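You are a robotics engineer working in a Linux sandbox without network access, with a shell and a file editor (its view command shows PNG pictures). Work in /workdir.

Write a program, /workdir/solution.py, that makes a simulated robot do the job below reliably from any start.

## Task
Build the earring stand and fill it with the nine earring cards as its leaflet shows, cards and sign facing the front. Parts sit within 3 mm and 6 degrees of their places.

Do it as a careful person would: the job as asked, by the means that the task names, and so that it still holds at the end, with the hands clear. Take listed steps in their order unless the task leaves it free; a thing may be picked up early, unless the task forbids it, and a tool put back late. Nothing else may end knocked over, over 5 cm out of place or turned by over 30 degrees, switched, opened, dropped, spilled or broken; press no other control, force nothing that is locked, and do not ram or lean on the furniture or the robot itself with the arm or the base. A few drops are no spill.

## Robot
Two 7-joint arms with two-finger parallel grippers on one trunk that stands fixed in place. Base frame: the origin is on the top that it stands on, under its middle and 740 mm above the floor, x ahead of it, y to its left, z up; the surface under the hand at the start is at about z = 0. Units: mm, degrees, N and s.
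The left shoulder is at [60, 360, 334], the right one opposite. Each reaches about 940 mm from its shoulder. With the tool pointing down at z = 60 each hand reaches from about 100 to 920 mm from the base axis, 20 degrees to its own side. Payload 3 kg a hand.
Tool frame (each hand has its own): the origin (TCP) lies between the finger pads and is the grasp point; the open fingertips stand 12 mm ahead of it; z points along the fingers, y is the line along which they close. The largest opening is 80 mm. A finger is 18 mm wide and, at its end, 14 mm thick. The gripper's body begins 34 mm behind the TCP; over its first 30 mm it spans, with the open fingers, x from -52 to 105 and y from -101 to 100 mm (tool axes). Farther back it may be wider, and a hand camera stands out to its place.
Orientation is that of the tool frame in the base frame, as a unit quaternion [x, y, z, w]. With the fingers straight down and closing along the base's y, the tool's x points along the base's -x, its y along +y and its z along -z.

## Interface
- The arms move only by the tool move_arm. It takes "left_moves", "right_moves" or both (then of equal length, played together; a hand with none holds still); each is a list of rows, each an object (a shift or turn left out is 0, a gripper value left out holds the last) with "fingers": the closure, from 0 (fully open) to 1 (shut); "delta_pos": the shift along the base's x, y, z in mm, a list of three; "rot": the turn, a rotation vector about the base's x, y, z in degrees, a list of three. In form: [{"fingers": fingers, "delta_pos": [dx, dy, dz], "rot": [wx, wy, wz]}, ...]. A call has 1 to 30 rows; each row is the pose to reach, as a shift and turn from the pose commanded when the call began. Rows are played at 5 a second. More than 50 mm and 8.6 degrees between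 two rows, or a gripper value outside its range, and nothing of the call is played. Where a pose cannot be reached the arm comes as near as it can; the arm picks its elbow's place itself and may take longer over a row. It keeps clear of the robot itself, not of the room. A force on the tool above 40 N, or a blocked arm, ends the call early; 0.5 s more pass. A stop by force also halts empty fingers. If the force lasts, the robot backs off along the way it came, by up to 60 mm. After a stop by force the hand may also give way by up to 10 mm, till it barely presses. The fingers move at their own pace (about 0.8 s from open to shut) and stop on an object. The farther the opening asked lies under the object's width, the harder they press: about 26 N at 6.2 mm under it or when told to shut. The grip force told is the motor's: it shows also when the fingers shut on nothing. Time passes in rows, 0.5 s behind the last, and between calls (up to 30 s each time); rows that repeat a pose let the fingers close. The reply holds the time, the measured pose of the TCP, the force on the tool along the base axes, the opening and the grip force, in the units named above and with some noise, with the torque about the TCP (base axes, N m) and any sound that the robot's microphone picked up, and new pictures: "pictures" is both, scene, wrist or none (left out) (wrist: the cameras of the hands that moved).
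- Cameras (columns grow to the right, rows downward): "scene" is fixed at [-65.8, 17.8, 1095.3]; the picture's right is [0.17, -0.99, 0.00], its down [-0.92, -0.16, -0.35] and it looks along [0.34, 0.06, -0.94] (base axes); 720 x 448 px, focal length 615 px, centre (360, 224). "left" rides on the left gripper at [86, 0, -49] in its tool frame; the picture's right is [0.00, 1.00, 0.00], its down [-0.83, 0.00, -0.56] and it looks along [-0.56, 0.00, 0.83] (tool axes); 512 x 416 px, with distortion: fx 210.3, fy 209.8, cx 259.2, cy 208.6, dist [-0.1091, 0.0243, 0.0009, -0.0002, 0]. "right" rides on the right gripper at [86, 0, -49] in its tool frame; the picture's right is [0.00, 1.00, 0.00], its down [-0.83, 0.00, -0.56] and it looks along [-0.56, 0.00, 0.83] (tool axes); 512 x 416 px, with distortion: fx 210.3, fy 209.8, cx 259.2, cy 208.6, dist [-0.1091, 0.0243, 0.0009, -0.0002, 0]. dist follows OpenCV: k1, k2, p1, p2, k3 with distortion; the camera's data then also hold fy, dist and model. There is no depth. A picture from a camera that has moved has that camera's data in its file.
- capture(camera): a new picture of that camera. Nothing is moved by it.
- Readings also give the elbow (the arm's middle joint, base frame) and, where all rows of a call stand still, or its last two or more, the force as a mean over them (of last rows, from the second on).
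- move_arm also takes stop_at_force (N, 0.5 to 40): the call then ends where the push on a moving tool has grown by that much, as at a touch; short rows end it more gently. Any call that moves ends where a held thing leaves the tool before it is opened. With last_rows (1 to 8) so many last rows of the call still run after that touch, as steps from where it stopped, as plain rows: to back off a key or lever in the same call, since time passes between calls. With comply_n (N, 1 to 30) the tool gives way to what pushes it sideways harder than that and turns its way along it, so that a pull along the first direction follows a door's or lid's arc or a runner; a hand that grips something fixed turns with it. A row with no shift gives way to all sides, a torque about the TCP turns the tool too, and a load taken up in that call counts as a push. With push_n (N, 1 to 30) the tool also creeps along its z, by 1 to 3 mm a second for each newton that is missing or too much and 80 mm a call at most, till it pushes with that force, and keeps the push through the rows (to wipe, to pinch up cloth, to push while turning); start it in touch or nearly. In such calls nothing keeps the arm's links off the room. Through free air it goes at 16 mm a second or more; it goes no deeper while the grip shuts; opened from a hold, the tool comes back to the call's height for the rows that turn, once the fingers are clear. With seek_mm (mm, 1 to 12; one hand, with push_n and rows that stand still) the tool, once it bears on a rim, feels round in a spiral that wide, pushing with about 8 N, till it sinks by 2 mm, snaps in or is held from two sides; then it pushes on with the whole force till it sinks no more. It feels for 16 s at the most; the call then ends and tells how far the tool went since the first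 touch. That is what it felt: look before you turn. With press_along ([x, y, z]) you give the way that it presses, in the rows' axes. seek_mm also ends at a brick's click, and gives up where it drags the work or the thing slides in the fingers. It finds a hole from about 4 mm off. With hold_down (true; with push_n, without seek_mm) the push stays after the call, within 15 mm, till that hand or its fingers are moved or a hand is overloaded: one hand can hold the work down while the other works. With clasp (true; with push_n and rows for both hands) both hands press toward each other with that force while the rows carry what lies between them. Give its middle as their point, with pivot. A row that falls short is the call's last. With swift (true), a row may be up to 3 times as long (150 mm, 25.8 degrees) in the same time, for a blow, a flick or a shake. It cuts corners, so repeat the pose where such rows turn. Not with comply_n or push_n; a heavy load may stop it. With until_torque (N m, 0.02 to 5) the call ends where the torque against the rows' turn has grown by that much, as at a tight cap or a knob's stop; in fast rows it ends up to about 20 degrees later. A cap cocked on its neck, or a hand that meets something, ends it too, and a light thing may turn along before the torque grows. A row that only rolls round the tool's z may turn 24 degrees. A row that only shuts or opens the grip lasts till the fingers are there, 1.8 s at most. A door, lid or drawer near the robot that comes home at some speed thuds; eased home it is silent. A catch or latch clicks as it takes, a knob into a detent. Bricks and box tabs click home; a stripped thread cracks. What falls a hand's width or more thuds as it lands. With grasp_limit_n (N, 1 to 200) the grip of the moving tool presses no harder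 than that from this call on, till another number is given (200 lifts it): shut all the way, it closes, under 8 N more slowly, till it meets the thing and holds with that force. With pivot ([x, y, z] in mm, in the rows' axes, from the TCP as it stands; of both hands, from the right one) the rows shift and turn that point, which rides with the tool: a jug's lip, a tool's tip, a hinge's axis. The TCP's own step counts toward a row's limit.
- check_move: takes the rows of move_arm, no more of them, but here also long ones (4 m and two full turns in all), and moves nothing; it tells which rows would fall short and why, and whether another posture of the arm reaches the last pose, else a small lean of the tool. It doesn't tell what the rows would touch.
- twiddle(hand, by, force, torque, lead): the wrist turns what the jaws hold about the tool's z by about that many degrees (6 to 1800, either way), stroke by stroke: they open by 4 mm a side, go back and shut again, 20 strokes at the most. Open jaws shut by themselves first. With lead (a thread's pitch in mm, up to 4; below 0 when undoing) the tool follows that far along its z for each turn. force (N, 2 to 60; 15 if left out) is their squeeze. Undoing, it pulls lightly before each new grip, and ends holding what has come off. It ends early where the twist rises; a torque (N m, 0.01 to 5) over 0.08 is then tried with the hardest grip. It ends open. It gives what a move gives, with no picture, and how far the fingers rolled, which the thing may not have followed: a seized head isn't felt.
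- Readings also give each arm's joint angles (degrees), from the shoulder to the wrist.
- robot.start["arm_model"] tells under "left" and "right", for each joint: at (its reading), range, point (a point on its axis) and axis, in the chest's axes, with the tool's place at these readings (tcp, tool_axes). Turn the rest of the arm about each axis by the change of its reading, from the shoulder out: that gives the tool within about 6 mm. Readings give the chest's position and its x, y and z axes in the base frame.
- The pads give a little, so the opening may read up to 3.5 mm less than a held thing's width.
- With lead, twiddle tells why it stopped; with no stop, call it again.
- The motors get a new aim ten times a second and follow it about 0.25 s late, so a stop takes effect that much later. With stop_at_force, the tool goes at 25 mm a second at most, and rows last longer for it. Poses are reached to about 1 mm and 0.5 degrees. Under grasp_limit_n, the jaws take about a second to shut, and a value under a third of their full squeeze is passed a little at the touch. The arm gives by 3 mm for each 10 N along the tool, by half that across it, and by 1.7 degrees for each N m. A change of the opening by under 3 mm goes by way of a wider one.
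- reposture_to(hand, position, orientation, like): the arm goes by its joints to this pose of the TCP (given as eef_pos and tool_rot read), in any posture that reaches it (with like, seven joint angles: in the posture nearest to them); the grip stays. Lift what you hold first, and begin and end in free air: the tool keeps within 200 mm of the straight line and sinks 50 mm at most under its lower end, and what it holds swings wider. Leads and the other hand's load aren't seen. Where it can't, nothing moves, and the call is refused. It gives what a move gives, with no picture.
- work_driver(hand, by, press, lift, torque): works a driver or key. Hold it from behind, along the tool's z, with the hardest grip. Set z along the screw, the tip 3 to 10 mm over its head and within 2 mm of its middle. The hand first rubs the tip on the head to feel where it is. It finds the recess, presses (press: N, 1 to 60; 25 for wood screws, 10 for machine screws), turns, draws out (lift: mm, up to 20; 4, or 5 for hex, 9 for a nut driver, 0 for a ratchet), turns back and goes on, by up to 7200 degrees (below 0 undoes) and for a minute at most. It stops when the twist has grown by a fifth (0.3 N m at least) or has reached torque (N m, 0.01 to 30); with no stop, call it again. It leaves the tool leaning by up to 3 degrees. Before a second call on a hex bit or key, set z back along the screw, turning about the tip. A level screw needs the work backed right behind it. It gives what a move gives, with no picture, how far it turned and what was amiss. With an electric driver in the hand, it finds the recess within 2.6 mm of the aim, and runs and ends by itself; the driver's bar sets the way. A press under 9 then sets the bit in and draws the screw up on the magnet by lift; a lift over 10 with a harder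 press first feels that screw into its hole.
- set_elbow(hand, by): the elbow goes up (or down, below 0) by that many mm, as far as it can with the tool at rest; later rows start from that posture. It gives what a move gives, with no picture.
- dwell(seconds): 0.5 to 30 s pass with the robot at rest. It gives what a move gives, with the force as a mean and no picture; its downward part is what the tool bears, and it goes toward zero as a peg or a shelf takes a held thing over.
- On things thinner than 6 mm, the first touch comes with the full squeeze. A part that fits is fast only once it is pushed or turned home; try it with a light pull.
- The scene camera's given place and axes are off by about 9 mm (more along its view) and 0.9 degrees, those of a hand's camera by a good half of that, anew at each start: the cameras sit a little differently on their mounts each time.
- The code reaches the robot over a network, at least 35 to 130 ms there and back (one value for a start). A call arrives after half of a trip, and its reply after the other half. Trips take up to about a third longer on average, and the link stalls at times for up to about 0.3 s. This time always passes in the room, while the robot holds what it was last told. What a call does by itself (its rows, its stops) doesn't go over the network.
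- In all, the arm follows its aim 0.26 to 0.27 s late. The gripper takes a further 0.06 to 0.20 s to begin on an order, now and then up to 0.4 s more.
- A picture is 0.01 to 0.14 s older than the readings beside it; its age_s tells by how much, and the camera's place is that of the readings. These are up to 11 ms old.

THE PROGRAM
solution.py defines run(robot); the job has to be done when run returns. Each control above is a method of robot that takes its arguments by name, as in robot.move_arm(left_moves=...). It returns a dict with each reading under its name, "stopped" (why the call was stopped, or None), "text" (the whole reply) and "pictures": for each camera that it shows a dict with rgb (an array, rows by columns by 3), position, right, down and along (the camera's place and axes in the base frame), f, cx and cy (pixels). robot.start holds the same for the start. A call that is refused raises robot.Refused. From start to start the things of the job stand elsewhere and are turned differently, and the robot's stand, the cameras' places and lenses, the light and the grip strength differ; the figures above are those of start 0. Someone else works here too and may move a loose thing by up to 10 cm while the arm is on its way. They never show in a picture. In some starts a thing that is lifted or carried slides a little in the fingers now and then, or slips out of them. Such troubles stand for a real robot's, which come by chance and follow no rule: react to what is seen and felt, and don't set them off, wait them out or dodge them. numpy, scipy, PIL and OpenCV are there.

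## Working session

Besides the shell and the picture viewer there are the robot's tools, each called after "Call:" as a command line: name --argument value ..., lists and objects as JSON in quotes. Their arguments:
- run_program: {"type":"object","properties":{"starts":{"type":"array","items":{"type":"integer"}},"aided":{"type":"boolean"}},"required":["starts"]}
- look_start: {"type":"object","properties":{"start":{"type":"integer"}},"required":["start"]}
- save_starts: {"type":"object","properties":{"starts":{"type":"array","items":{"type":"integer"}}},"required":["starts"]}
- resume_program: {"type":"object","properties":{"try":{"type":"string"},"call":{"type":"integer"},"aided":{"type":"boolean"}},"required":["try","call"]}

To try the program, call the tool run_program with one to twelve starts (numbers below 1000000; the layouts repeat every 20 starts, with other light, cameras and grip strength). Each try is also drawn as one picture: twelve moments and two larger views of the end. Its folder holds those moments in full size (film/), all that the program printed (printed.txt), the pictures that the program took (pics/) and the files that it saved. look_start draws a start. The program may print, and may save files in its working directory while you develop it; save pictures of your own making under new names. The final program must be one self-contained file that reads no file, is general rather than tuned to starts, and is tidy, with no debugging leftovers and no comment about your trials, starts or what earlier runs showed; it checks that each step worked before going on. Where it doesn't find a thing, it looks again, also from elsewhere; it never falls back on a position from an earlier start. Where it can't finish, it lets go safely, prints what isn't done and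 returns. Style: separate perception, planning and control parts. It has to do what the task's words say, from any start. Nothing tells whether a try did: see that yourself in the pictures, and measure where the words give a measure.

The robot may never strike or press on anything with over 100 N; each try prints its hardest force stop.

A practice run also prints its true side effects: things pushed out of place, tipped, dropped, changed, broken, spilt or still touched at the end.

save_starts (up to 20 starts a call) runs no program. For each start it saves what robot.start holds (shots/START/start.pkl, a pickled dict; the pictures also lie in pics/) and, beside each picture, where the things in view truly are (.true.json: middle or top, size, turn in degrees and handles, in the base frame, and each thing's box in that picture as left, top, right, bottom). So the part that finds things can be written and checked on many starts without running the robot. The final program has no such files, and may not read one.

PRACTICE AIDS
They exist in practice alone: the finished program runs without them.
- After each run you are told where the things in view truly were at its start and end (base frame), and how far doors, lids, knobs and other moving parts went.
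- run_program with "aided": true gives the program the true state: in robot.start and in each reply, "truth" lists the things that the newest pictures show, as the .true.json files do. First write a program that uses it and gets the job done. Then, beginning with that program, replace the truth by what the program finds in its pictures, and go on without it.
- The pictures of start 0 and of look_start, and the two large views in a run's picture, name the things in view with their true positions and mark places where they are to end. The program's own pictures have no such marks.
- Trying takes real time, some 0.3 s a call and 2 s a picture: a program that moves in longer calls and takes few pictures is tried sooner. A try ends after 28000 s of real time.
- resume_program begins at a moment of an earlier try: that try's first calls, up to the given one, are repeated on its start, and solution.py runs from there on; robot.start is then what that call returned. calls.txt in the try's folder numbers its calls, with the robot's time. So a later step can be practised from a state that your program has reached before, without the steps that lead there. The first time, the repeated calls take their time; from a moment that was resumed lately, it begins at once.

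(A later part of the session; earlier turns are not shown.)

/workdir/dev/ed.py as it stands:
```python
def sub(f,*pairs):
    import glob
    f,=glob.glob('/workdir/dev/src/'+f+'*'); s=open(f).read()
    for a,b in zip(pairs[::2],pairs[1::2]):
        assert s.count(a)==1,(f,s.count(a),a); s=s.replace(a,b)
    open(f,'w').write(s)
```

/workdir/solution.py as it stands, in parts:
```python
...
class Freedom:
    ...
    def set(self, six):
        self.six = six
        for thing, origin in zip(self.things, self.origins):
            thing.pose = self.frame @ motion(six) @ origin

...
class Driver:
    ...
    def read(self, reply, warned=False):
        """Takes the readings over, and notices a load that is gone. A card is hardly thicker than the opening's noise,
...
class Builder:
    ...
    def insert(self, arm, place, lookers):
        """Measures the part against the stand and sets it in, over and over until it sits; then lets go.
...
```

```bash
cd /workdir; grep -n -i "force\|stopp" runs/053_start178/dbg.txt | cut -c1-260 | tail -20; cat runs/053_start178/printed.txt | tail -20 | cut -c1-200; cat dev/src/40_control.py
```

```text
743:STOPPED 1734 reposture_to stopped (left hand): the force on the tool passed its limit at 46 N (the readings are from after the stop); the commanded pose is now the measured one
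744:TROUBLE in find_fallen the left arm was stopped on its way snap 125
left post: the post slipped out of the fingers
right post: the post slipped out of the fingers
left card on the middle rail: the fingers met something over the daisy card
left card on the middle rail: the fingers met something over the daisy card
left card on the middle rail: the fingers met something over the daisy card
left card on the middle rail: the fingers met something over the daisy card
left card on the middle rail: the fingers met something over the daisy card
left card on the middle rail: the fingers met something over the daisy card
left card on the middle rail: the fingers met something over the daisy card
sign: the sign slipped out of the fingers
sign: the left arm was stopped on its way
The stand is built and filled.
# ======================================================================================================
# Control
# ======================================================================================================

TOUCHED, LOST, SHORT, LEANT = "as much as was asked", "left the tool", "out of reach", "leant on something"


def rows_to(start, goal, pace):
    """The rows of a straight move by `pace` mm a row, and two more in which the tool settles."""
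    step = np.r_[goal[:3, 3] - start[:3, 3], six_of(goal @ inverse(start))[3:]]
    count = int(np.clip(np.ceil(max(length(step[:3]) / pace, length(step[3:]) / 3)), 1, 28))
    return [{"delta_pos": (step[:3] * share).tolist(), "rot": (step[3:] * share).tolist()}
            for share in np.minimum(np.arange(1, count + 3) / count, 1)]


def has_leant(arm, reply):
    return any(arm.hand in line and LEANT in line for line in reply["text"].splitlines())


class Driver:
    """Moves the arms, takes pictures and keeps the scene in step with the readings."""

    def __init__(self, robot):
        self.robot = robot
        start = robot.start
        arms = {hand: Arm(hand, Chain(start["arm_model"][hand], start["chest position"])) for hand in HANDS}
        self.scene = Scene(arms)
        self.read(start)
        for arm in arms.values():
            arm.aim = arm.tool

    def read(self, reply, warned=False):
        """Takes the readings over, and notices a load that is gone. A card is hardly thicker than the opening's noise,
        so unless the robot has warned of a loss, the fingers must be all but shut for that."""
        for hand, arm in self.scene.arms.items():
            arm.tool = pose_of(reply[hand + "_eef_pos"], Rotation.from_quat(reply[hand + "_tool_rot"]).as_matrix())
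            arm.joints = np.array(reply[hand + "_joint angles"], float)
            arm.opening = reply[hand + "_width"]
            arm.force = np.array(reply.get(hand + "_mean force", reply[hand + "_wrist_force"]))
        if arm := self.scene.loaded_arm():
            part = arm.load
            part.pose = arm.tool @ arm.grip
            if arm.opening < (0.45 if warned else 0.15) * part.shape.size.min():
                arm.load, part.pose = None, shift(z=-part.corners[:, 2].min()) @ part.pose
                raise Trouble(f"the {part.name} slipped out of the fingers")

    def hindrance(self, reply, arm, goal):
        """Reads the reply to a move. Returns what stopped the move or cut it short, or None."""
        hindrance = reply["stopped"] or (SHORT if SHORT in reply["text"] else None)
        try:
            self.read(reply)
        finally:
            arm.aim = arm.tool if hindrance else goal
        if hindrance and LOST in hindrance:
            self.read(self.robot.dwell(seconds=1.0), warned=True)
        return hindrance

    def play(self, arm, rows, goal, **options):
        return self.hindrance(self.robot.move_arm(**{arm.hand + "_moves": rows}, **options), arm, goal)

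    def turn_joints(self, arm, joints):
        tool = arm.chain.tools(joints)[0]
        reply = self.robot.reposture_to(hand=arm.hand, position=tool[:3, 3].tolist(), like=joints.tolist(),
                                        orientation=Rotation.from_matrix(tool[:3, :3]).as_quat().tolist())
        if hindrance := self.hindrance(reply, arm, tool):
            return hindrance
        return LEANT if has_leant(arm, reply) and has_leant(arm, self.robot.dwell(seconds=0.5)) else None

    def rest(self):
        self.read(self.robot.dwell(seconds=0.5))

    def look(self, arm):
        return self.view_in(self.robot.capture(camera=arm.hand), arm)

    def view_in(self, reply, arm):
        picture = reply["pictures"][arm.hand]
        axes = Rotation.from_matrix(np.transpose([picture[key] for key in ("right", "down", "along")])).as_matrix()
        tool = pose_of(arm.tool[:3, 3], axes @ GIVEN_MOUNT[:3, :3].T)
        own = Solids.join([HAND, finger_solids(arm.opening)]).at(tool)
        cover = Solids.join([own, Solids.balls(arm.chain.foot()), self.scene.partner(arm).solids()])
        return View(picture, tool, arm.mount, cover, table_colour_in(self.robot.start["pictures"][arm.hand]))

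    def reposture(self, arm, joints, halvings=3):
        """Turns the joints evenly to a posture, in smaller steps if that is refused. Tells whether the arm got there.
        An arm that meets something goes back."""
        start = arm.joints
        try:
            hindrance = self.turn_joints(arm, joints)
        except self.robot.Refused:
            return halvings > 0 and all(self.reposture(arm, step, halvings - 1) for step in ((start + joints) / 2, joints))
        if hindrance and LOST not in hindrance:
            arm.knocks.append(arm.joints)
            with contextlib.suppress(self.robot.Refused):
                self.turn_joints(arm, start)
            raise Knock(f"the {arm.hand} arm was stopped on its way")
        return not hindrance and arm.chain.are_alike(arm.joints, joints)

    def travel(self, arm, goal):
        """Takes the arm to a posture through free air. Tells whether it got there."""
        barred = []
        while len(barred) < 4:
            route = Router(self.scene, arm, goal, barred).route()
            if route is None:
                break
            legs = itertools.pairwise([arm.joints, *route])
            missed = next((leg for leg in legs if not self.reposture(arm, leg[1])), None)
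            if missed is None:
                return True
            barred.append(missed)
        return False

    def go(self, arm, goal):
        """Takes the arm to a posture, by way of its parking place if need be."""
        if not (self.travel(arm, goal) or self.park(arm) and self.travel(arm, goal)):
            raise Trouble(f"the {arm.hand} arm finds no way")

    def glide(self, arm, goal, pace=6.0, guard=None):
        """Moves the tool straight to a pose, by `pace` mm a row.
        With a guard, tells whether a push of so many N, or the end of the arm's reach, stopped it."""
        start = arm.aim
        hindrance = self.play(arm, rows_to(start, goal, pace), goal, **({"stop_at_force": guard} if guard else {}))
        if guard and hindrance and (TOUCHED in hindrance or hindrance == SHORT):
            way = unit((goal - start)[:3, 3])
            on_line = pose_of(start[:3, 3] + way * dot(way, (arm.tool - start)[:3, 3]), arm.tool[:3, :3])
            arm.aim = on_line if apart(on_line, arm.tool)[0] < 2 else arm.tool
            return True
        if hindrance and LOST in hindrance:
            return self.glide(arm, goal, pace, guard)
        if hindrance or max(apart(arm.tool, goal)) > 6:
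            raise Knock(f"the {arm.hand} hand did not get through")
        return False

    def wipe(self, arm, slide, force):
        """Moves the tool along while it keeps pressing down; slowly at first, so that it can follow a slope."""
        for stretch, pace in ((20 * unit(slide), 0.7), (slide - 20 * unit(slide), 3)):
            goal = shift(*stretch) @ arm.aim
            hindrance = self.play(arm, rows_to(arm.aim, goal, pace), goal, push_n=force, press_along=[0, 0, -1])
            arm.aim = arm.tool
            if hindrance:
                raise Knock(f"the {arm.hand} hand did not get through")

    def feel_slope(self, arm):
        """Presses the load lightly onto what it has met. Returns the way in which that pushes it aside:
        zero if it stands on a flat, None if it has come free."""
        start = arm.aim
        for down in (1.2, 2.4):
            self.glide(arm, shift(z=-down) @ start, 0.6)
            self.rest()
            if arm.force[2] > 2:
                break
        push = arm.force * (1, 1, 0)
        if arm.force[2] < 0.8:
            return None
        self.glide(arm, shift(z=0.5) @ start)
        return unit(push) * (length(push) > 0.5)

    def feel_seat(self, arm):
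        """Tells whether the load stands on something, or does so a little lower down."""
        return arm.force[2] > 1.5 or self.glide(arm, shift(z=-2.5) @ arm.aim, 0.5, guard=2) or arm.force[2] > 1.5

    def set_fingers(self, arm, opening):
        for _ in range(2):
            if abs(opening - arm.opening) < 1 or not self.play(arm, [{"fingers": 1 - opening / WIDEST}] * 2, arm.aim):
                return

    def grip(self, arm, part, grasp):
        """Shuts the fingers on the part, which they bring to their middle, and checks its width."""
        off = six_of(inverse(gripping_pose(part, grasp)) @ arm.tool) * (1, 0, 1, 0, 1, 0)
        self.set_fingers(arm, 0)
        if not max(grasp.width - 3.5, 0.3 * grasp.width) < arm.opening < grasp.width + 2.5:
            self.set_fingers(arm, grasp.opening)
            raise Trouble(f"the fingers missed the {part.name}")
        self.scene.partner(arm).load = part.carrier = None
        arm.load, arm.grasp, arm.grip = part, grasp, inverse(grasp.pose @ motion(off))

    def release(self, arm, part, retreat):
        """Opens the fingers, well clear of the part if there is room for that on the way to the retreat."""
        obstacles = self.scene.obstacles(arm, [part])
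        way = [between(arm.tool, retreat, share) for share in np.linspace(0, 1, 7)]
        openings = np.minimum(arm.grasp.width + np.array([40, 26, RELEASE]), WIDEST).tolist()
        roomy = (opening for opening in openings if hand_room(finger_solids(opening), way, obstacles).min() > 5)
        arm.load = None
        self.set_fingers(arm, next(roomy, openings[-1]))

    def park(self, arm):
        return arm.chain.are_alike(arm.joints, PARKED) or self.travel(arm, PARKED)

    def make_way_for(self, arm):
        """Parks the other arm. This one steps aside for it if need be."""
        partner = self.scene.partner(arm)
        if not (self.park(partner) or self.park(arm) and self.park(partner)):
            raise Trouble(f"the {partner.hand} arm finds no way aside")

    def aim_camera(self, arm, sights, subjects=(), partner_postures=None):
        """Takes the hand's camera to where it comes near one of the wishes. Tells whether it got there."""
        options = heapq.merge(*(viewpoints(self.scene, arm, sight, subjects, partner_postures) for sight in sights), key=cost_of)
        return any(self.travel(arm, joints) for _, joints in itertools.islice(options, 5))

    def clear_look(self, arm):
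        """A picture from where the hand is, once it is at rest, with empty fingers wide open if there is room."""
        roomy = hand_room(finger_solids(WIDEST), [arm.tool], self.scene.obstacles(arm))[0] > 8
        if roomy and not arm.load and arm.opening < WIDEST - 2:
            self.set_fingers(arm, WIDEST)
        else:
            self.rest()
        return self.look(arm)
```

```bash
cd /workdir; cat dev/src/33_places.py; cat dev/src/50_survey.py
```

```text
HOVER = 20.0
LEAFLET_ROWS = (("hoop", "drop", "hoop"), ("daisy", "hoop", "daisy"), ("drop", "daisy", "drop"))
# From the top row down: how far the cards lean forward in the slot and above it, so that the hand misses the rows behind.
CARD_LEANS = ((2.0, 0.0), (4.0, -3.0), (7.0, 7.0))
SIGN_HEIGHT = 198.0


@dataclass(eq=False)
class Place:
    """A place for a part: for which shape, its pose in the base's frame, and the places that bear it."""
    name: str
    shape: Shape
    base: Thing
    local: np.ndarray
    bearers: tuple = ()
    leans: tuple = (0.0, 0.0)
    part: Thing = None

    @property
    def hover(self):
        return HANDLING[self.shape].depth + HOVER

    def turn_of(self, part):
        """Of the turns that leave the part the same, the one that brings it nearest to the place's pose."""
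        turns = [turn(z=yaw) for yaw in HANDLING[self.shape].yaws]
        return min(turns, key=lambda turned: apart(part.pose @ turned, self.base.pose @ self.local)[1])

    def seat(self):
        """Where the part's foot belongs, given how its bearers sit."""
        pose = self.base.pose @ self.local
        if self.bearers:
            tops = [carry(bearer.part.pose - self.base.pose @ bearer.local, bearer.shape.high * Z) for bearer in self.bearers]
            pose[:2, 3] += np.mean(tops, axis=0)[:2]
        return pose

    def at_rest(self):
        """How the part is to stand in the end: a card leans forward, and the sign has its posts upright."""
        if self.shape is SIGN:
            return self.base.pose @ self.local
        return self.seat() @ CARD_AT_REST if self.shape in CARDS.values() else self.seat()

    def offset_of(self, part):
        return inverse(pose_of(self.at_rest()[:3, 3], self.base.pose[:3, :3])) @ part.pose @ self.turn_of(part)

    def has(self, part):
        """Whether the part stands here the right way round and all the way down. It may lean to the front or back."""
        off = self.offset_of(part)
        return (part.shape is self.shape and np.all(np.abs(off[:2, 3]) < (9, 3)) and off[0, 0] > 0.95 and off[2, 2] > 0.985
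                and np.abs(carry(off, self.shape.corners[::2])[:, 2]).max() < 2.5)

    def rest_for(self, part):
        """Of the poses at rest that are the same to the part, the one whose x points most nearly where it leans."""
        rests = [self.at_rest() @ turn(z=yaw) for yaw in HANDLING[self.shape].yaws]
        return max(rests, key=lambda rest: dot(rest[:3, 0], part.pose[:3, 2]))

    def holds(self, part):
        """Whether the part stands here as it should."""
        off = inverse(self.rest_for(part)) @ part.pose
        return self.has(part) and abs(off[0, 3]) < 2.4 and np.degrees(off[0, 2]) < HANDLING[self.shape].lean

    def is_down(self, part):
        return (inverse(self.seat()) @ part.pose)[2, 3] < HANDLING[self.shape].fall

    def above(self, height):
        """The part's pose on its way down, at a height above the seat."""
        return self.seat() @ turn(y=-np.interp(height, (0, self.hover), self.leans)) @ shift(z=height)

    def way_in(self):
        """The part's poses from just above the first touch to a little under its seat.
        A card goes in with one corner first, and that corner is led to the slot's end."""
        depth = HANDLING[self.shape].depth
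        if self.shape not in CARDS.values():
            return [self.above(depth + 4), self.above(-1.5)]
        tipped = turn_about(self.shape.low * Y, x=6)
        return [self.above(depth + 4) @ shift(y=3) @ tipped, self.above(depth - 3.5) @ shift(y=3) @ tipped,
                self.above(depth - 3.5) @ shift(y=-1.2) @ tipped, self.above(depth - 4) @ shift(y=-0.8), self.above(-1.5)]

    def tools_in(self, arm):
        """The same way for the tool that holds the part."""
        return [pose @ inverse(arm.grip @ self.turn_of(arm.load)) for pose in self.way_in()]

    def sights(self, farther, swing):
        """Wishes for a picture of the place with the part's foot over it, from either side."""
        azimuth, dip, distance = HANDLING[self.shape].sight
        foot = self.shape.corners[::2] * 0.85
        points = np.concatenate([carry(self.above(height), foot) for height in (self.hover - HOVER + 3, self.hover + 15)])
        return [Sight(points, heading(self.base.pose) + side * azimuth, dip, distance * farther, swing) for side in SIDES]


def leaflet_steps(base):
    """The places that each of the leaflet's steps fills."""
    words = {1: "left", 0: "middle", -1: "right"}
    cheeks = [Place(f"{words[side]} cheek", CHEEK, base, shift(-8.3, 97 * side, 6)) for side in SIDES]
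    rails = [Place(f"{level} rail", RAIL, base, shift(x - 8.2, 0, z - 7), tuple(cheeks))
             for level, (x, z) in zip(("bottom", "middle", "top"), STEPS)]
    rows = [[Place(f"{words[side]} card on the {rail.name}", CARDS[kind], base,
                   rail.local @ shift(0, CARD_PITCH * side, 9), (rail,), leans) for side, kind in zip(words, kinds)]
            for rail, kinds, leans in zip(rails[::-1], LEAFLET_ROWS, CARD_LEANS)]
    posts = [Place(f"{words[side]} post", POST, base, shift(70, 60 * side, 6)) for side in SIDES]
    return [cheeks, rails, *rows, posts, [Place("sign", SIGN, base, shift(70, 0, SIGN_HEIGHT), tuple(posts))]]
# ======================================================================================================
# The job
# ======================================================================================================

# Until the table has been seen, the arms keep out of where the tallest parts and the leaflets could be.
UNSEEN = Solids.boxes([(190, 900, -1000, 1000, 0, 225), (550, 900, -1000, 1000, 0, 285)])
KIT = {BASE: 1, HOLDER: 1, RACK: 1, RAIL: 3, SIGN: 1}
WIDER = (0, 1, 3, 8, 8)
OVERVIEW = 410, (560, 170)
ALL_ROUND = ((0, 85), (50, 50), (-50, 50), (180, 55))


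class Survey:
    """Finds the kit, the leaflets and how the cameras sit on the hands, and finds things again that have moved."""

    def __init__(self, driver):
        self.driver, self.scene, self.views, self.vouched = driver, driver.scene, [], None
        self.mounts = [arm.mount for arm in self.scene.arms.values()]
        self.other_angles = itertools.cycle(((0, 0), (40, -8), (-40, -15)))

    def take(self, sights_of):
        """Each arm in turn takes the pictures that sights_of(arm) wishes for."""
        views = []
        for arm in sorted(self.scene.arms.values(), key=lambda arm: -length(arm.joints - PARKED)):
            self.driver.make_way_for(arm)
            views += [self.driver.clear_look(arm) for sight in sights_of(arm) if self.driver.aim_camera(arm, [sight])]
        self.views += views
        return views

    def overview(self, x, ys):
        return self.take(lambda arm: [Sight((x, y * arm.side, 0), 0, 90, 440, swing=10, roll_cost=2) for y in ys])

    def circle(self, base, wishes):
        def sights(arm):
            ahead = base.middle - arm.chain.shoulder
            azimuth = np.degrees(np.arctan2(ahead[1], ahead[0]))
            return [Sight(carry(base.pose, BASE.corners[1::2] + 2 * Z), azimuth + swung, dip, distance, 20, roll, 4)
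                    for swung, dip, distance, roll in wishes]
        return self.take(sights)

    def missing(self, shape):
        return KIT[shape] - sum(thing.shape is shape for thing in self.scene.things)

    def find_all(self, shapes):
        """Finds the things of these shapes, looking from further places while one is missing."""
        builders = {BASE: base_at, HOLDER: holder_at, RACK: lambda pose: rack_at(pose, self.views),
                    RAIL: lambda pose: [Thing("rail", RAIL, pose)], SIGN: lambda pose: [Thing("sign", SIGN, pose)]}
        for x, ys in ((0, ()), (300, (700, 370, 40)), (520, (650, 330, 10))):
            if ys:
                self.overview(x, ys)
            chart = Chart(self.views)
            for shape in shapes:
                spots = chart.spots(shape)
                for _ in range(self.missing(shape)):
                    yaws = (0, 180) if shape is HOLDER else (0,)
                    self.scene.things += find(builders[shape], spots, self.views, self.scene.things, yaws)
            if not any(map(self.missing, shapes)):
                return
        raise Trouble("a part of the kit was not found")

    def looks_at(self, point, distance, directions, subjects):
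        """Yields a picture of the point from each direction (azimuth and dip), by the hand that gets there best."""
        for direction in directions:
            sight = Sight(point, *direction, distance)
            costs = {arm: cost_of(next(viewpoints(self.scene, arm, sight, subjects, [PARKED]), [np.inf])) + 9 * bool(arm.load)
                     for arm in self.scene.arms.values()}
            for arm in sorted(costs, key=costs.get):
                self.driver.make_way_for(arm)
                if self.driver.aim_camera(arm, [sight], subjects):
                    yield self.driver.clear_look(arm)
                    break

    def refit(self, thing, views, widenings=WIDER):
        """Fits the thing's group, flat on the table, to the pictures. Returns the agreement."""
        group = self.scene.group(thing)
        return locate(Freedom(group, shift(*group[0].middle[:2]), on_table(3, 1.5)), views, self.scene.things, (), widenings)

    def is_in_place(self, thing, views):
        """Tells whether the pictures show the thing's group where it was. If they don't, it is found in new ones."""
        before, vouched, self.vouched = thing.pose, self.vouched is thing, None
        agreed = self.refit(thing, views, (0,) if vouched else WIDER)
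        if vouched or agreed > FOUND and max(apart(before, thing.pose)) < 5:
            return True
        self.look_again(thing, before)
        return False

    def look_again(self, thing, expected):
        """Finds the thing's group in new pictures. If they show it at the expected pose, they vouch for it the next time."""
        self.find_moved(thing)
        self.vouched = thing if max(apart(expected, thing.pose)) < 5 else None

    def find_moved(self, thing):
        """Finds the group of a thing that may have been moved on the table."""
        group = self.scene.group(thing)
        carrier, others = group[0], [other for other in self.scene.things if other not in group]
        attitude = turn(z=-heading(carrier.pose)) @ shift(*-carrier.pose[:3, 3]) @ carrier.pose

        def build(pose):
            return [replace(member, pose=pose @ inverse(carrier.pose) @ member.pose) for member in group]

        views, agreed = [], 0
        for view in self.looks_at(carrier.middle, 350, ALL_ROUND, self.scene.things):
            views.append(view)
            if (agreed := self.refit(thing, views)) > CERTAIN:
                return
            chart = Chart(views, carrier.middle[:2] - 280, carrier.middle[:2] + 280)
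            spots = (min(spot, spun(spot, 180), key=lambda pose: apart(pose, carrier.pose)[1])
                     for spot in chart.spots(carrier.shape, attitude))
            found = find(build, spots, views, others)
            if found:
                for member, copy in zip(group, found):
                    member.pose = copy.pose
                return
        if carrier.shape in HANDLING:
            self.find_fallen(thing)
        elif agreed < FOUND:
            raise Trouble(f"the {carrier.name} is not to be found")

    def find_fallen(self, part, guesses=()):
        """Finds a part that may lie or lean anyhow. A pose is believed once pictures from nearby bear it out."""
        things, views, before = self.scene.things, [], part.pose
        others = [thing for thing in things if thing is not part]
        for distance in (240, 420):
            views += self.looks_at(part.middle, distance, np.add(ALL_ROUND, next(self.other_angles)), things)
            chart = Chart(views, part.middle[:2] - 1.2 * distance, part.middle[:2] + 1.2 * distance)
            poses = itertools.chain([part.pose, *guesses], likely_poses(part, chart, others, self.scene.fixtures))
            for part.pose in views and best_fits(part, poses, views, things)[:3]:
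                near = list(self.looks_at(part.middle, 130 + part.shape.size.max() / 3, ALL_ROUND[:3], [part]))
                if locate(anyhow(part), near + views[-4:], things, widenings=(0, 1)) > FOUND:
                    part.carrier = part.carrier if length(part.middle - carry(before, part.shape.middle)) < 10 else None
                    part.pose = rolled_level(part.pose) if part.shape is POST else part.pose
                    part.open_flips = part.shape.flips
                    settle_flip(part, near + views, things)
                    return
            part.pose = before
        raise Trouble(f"the {part.name} is not to be found")

    def look_over(self, without):
        """Finds all the loose things of the kit again but one."""
        views = self.overview(*OVERVIEW)
        for thing in self.scene.things:
            if not thing.carrier and thing is not without and thing.shape is not LEAFLET:
                self.is_in_place(thing, best_views(views, thing.corners))

    def read_sign(self, sign):
        """Looks at the sign's sides until it is clear which one is lettered."""
        directions = [(heading(sign.pose) + azimuth, 45) for azimuth in (0, 180, 35, 145)]
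        views, sign.open_flips = [], [ABOUT_FACE]
        for view in self.looks_at(carry(sign.pose, SIGN.inner[:12]), 190, directions, [sign]):
            if self.is_in_place(sign, [view]):
                views.append(view)
                settle_flip(sign, views, self.scene.things)
            if not sign.open_flips:
                return

    def run(self):
        scene = self.scene
        first = [self.driver.view_in(self.driver.robot.start, arm) for arm in scene.arms.values()]
        scene.fixtures = Solids.join([fixtures(Chart(first).far_edge() - 15), UNSEEN])
        self.overview(*OVERVIEW)
        self.find_all([BASE])
        base = scene.things[0]
        self.circle(base, ((0, 80, 340, 90), (0, 75, 340, 270), (0, 65, 420, 0)))
        for _ in range(2):
            calibrate(base, self.views, self.mounts)
        chart = Chart(self.views)
        scene.things += chart.leaflets()
        self.find_all([HOLDER, RACK, RAIL, SIGN])
        known = Solids.join([solids_of(scene.things), *(Solids.balls(arm.chain.foot()) for arm in scene.arms.values())])
        clutter = chart.clutter(known)
        scene.fixtures, scene.meeting_y = Solids.join([fixtures(chart.far_edge() - 5), clutter]), meeting_line(clutter)
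        self.circle(base, ((-40, 45, 200, 180), (0, 75, 170, 90), (40, 45, 200, 180)))
        calibrate(base, self.views, self.mounts)
        self.read_sign(next(thing for thing in scene.things if thing.shape is SIGN))
        return base
```

```bash
cd /workdir; sed -n 728,752p runs/053_start178/dbg.txt | cut -c1-230; grep -n "^ *173[0-6]" runs/053_start178/calls.txt | cut -c1-260
```

```text
 flips daisy card [250, 251] [0.02 -0.01 0. 0. ] open
 holds [-0.59 0.25 0.98 -0.2 -5.47 -0.31]
 fit271 drop card [250, 251] [-0.37 -0.01 0.53 -0.14 -1.21 -0.35] agree 0.84 doubt 1.19
 flips drop card [250, 251] [0.05 -0.03 0. 0. ] open
 holds [-0.01 -0.01 0.5 -0.13 -5.71 -0.36]
== sign call 1716 t 2772 snap 119
 FETCH sign [445.14 191.16 -0. ] left grasp [0. 0. 27.] [0. 0.14 -0.99] w22 r0 cost 0.7 [35. 21. -10. 148. -15. 14. -55.] call 1716 t 2772 snap 120
 fit272 sign [252] [-0.67 -0.1 0. -0. 0. -0.25] agree 0.94 doubt 0.68
 glide 1726 l togo [0.36 -0.31 -0.4 ] off [-0.36 0.31 0.4 ] [-0.04 0.18 0.33] F [0.3, 0.2, 0.1] w 39.7
 glide 1727 l togo [-0.03 0.26 -0.8 ] off [0.03 -0.26 0.8 ] [-0.04 0.18 0.33] F [0.3, 0.1, 0.0] w 39.7
 grip 21.9 F [0.2, -0.7, -0.3] [0.02, 0.0, 0.0]
 DELIVER left 3 cost 0.2 [57. 1. -7. 126. -6. 59. -37.] call 1729 t 2802 snap 121
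NOTE injected drop sign [400. -19. 294.] call 1731 snap 122
TROUBLE in deliver the sign slipped out of the fingers snap 123
NOTE find_fallen sign [399.51 -19.26 18.12] call 1733 t 2809 snap 124
STOPPED 1734 reposture_to stopped (left hand): the force on the tool passed its limit at 46 N (the readings are from after the stop); the commanded pose is now the measured one
TROUBLE in find_fallen the left arm was stopped on its way snap 125
NOTE look_over call 1735 t 2813 snap 126
 fit273 base [256, 254, 255] [-0.24 -0.04 -0. -0. -0. 0.08] agree 0.74 doubt 0.59
 fit274 parts block [256, 255, 254] [0.01 -0.16 0. 0. 0. 0.01] agree 0.90 doubt 0.83
 fit275 card block [254, 253, 256] [0.05 -0.15 -0. 0. 0. -0.02] agree 0.93 doubt 0.84
NOTE find_fallen sign [399.51 -19.26 18.12] call 1750 t 2835 snap 127
 fit276 sign [257, 258, 259, 260] [0. 0. 0. 0. 0. 0.] agree 0.31 doubt 2.13
 fit277 sign [257, 258, 259, 260] [-8.04 -5.38 0.54 0.04 -2.25 -1.01] agree 0.73 doubt 0.70
 fit278 sign [257, 258, 259, 260] [-0.16 2.33 -0.41 -0.47 -26.14 0.18] agree 0.56 doubt 1.22
1730:1730 2804.8 s reposture_to
1731:1731 2806.4 s reposture_to
1732:1732 2807.8 s move_arm
1733:1733 2809.1 s move_arm
1734:1734 2811.2 s reposture_to
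1735:1735 2813.3 s reposture_to
1736:1736 2816.8 s reposture_to
```

```bash
cd /workdir; dev/py - <<'E'
import sys; sys.path.insert(0,'dev')
from ed import sub
sub('34','(40, 70, 110, 160), range','(40, 70, 110, 160, 230), range')
E
cat dev/build.sh; dev/build.sh; cp -r dev/src dev/src_054; wc solution.py; awk 'length>131' solution.py | wc -l; grep -n "open(\|pickle\|truth\|imwrite\|dbg\|inject\|import " solution.py; head -30 solution.py; python3 -c "
import ast,sys,collections
src=open('solution.py').read(); t=ast.parse(src)
import re
names=[n.name for n in ast.walk(t) if isinstance(n,(ast.FunctionDef,ast.ClassDef))]+[x.id for n in t.body if isinstance(n,ast.Assign) for tt in n.targets for x in ast.walk(tt) if isinstance(x,ast.Name)]
print([n for n in set(names) if len(re.findall(r'\b'+n+r'\b',src))<2])
"
```

```text
#!/bin/bash
# build.sh            -> solution.py (final form) and dev/sol.py (importable copy)
# build.sh EXTRA.py.. -> the same with development extras appended to solution.py
cd /workdir
python3 - "$@" <<'PY'
import sys,glob
t="\n\n".join(open(f).read().rstrip("\n")+"\n" for f in sorted(glob.glob('dev/src/*.py')))
open('dev/sol.py','w').write(t)
if sys.argv[1:]!=['lib']:
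    open('solution.py','w').write(t+"".join("\n\n"+open(f).read() for f in sys.argv[1:]))
PY
  2575  15926 132423 solution.py
0
6:import contextlib
7:import functools
8:import heapq
9:import itertools
10:from dataclasses import dataclass, field, replace
12:import cv2
13:import numpy as np
14:from scipy.spatial.transform import Rotation
"""Builds the earring stand and fills it with its nine cards, as the leaflet shows.

The file has five parts: geometry, the shapes of the kit and of the robot, perception, planning and control.
The job at the end ties them together. Lengths are in mm, angles in degrees, poses are 4 x 4 matrices.
"""
import contextlib
import functools
import heapq
import itertools
from dataclasses import dataclass, field, replace

import cv2
import numpy as np
from scipy.spatial.transform import Rotation

HANDS = ("left", "right")
OTHER = {"left": "right", "right": "left"}
SIDES = (1, -1)
X, Y, Z = np.eye(3)


class Trouble(Exception):
    """A step did not work out."""


class Knock(Trouble):
    """A hand or its load met something where nothing should be."""


# ======================================================================================================
['__post_init__']
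```

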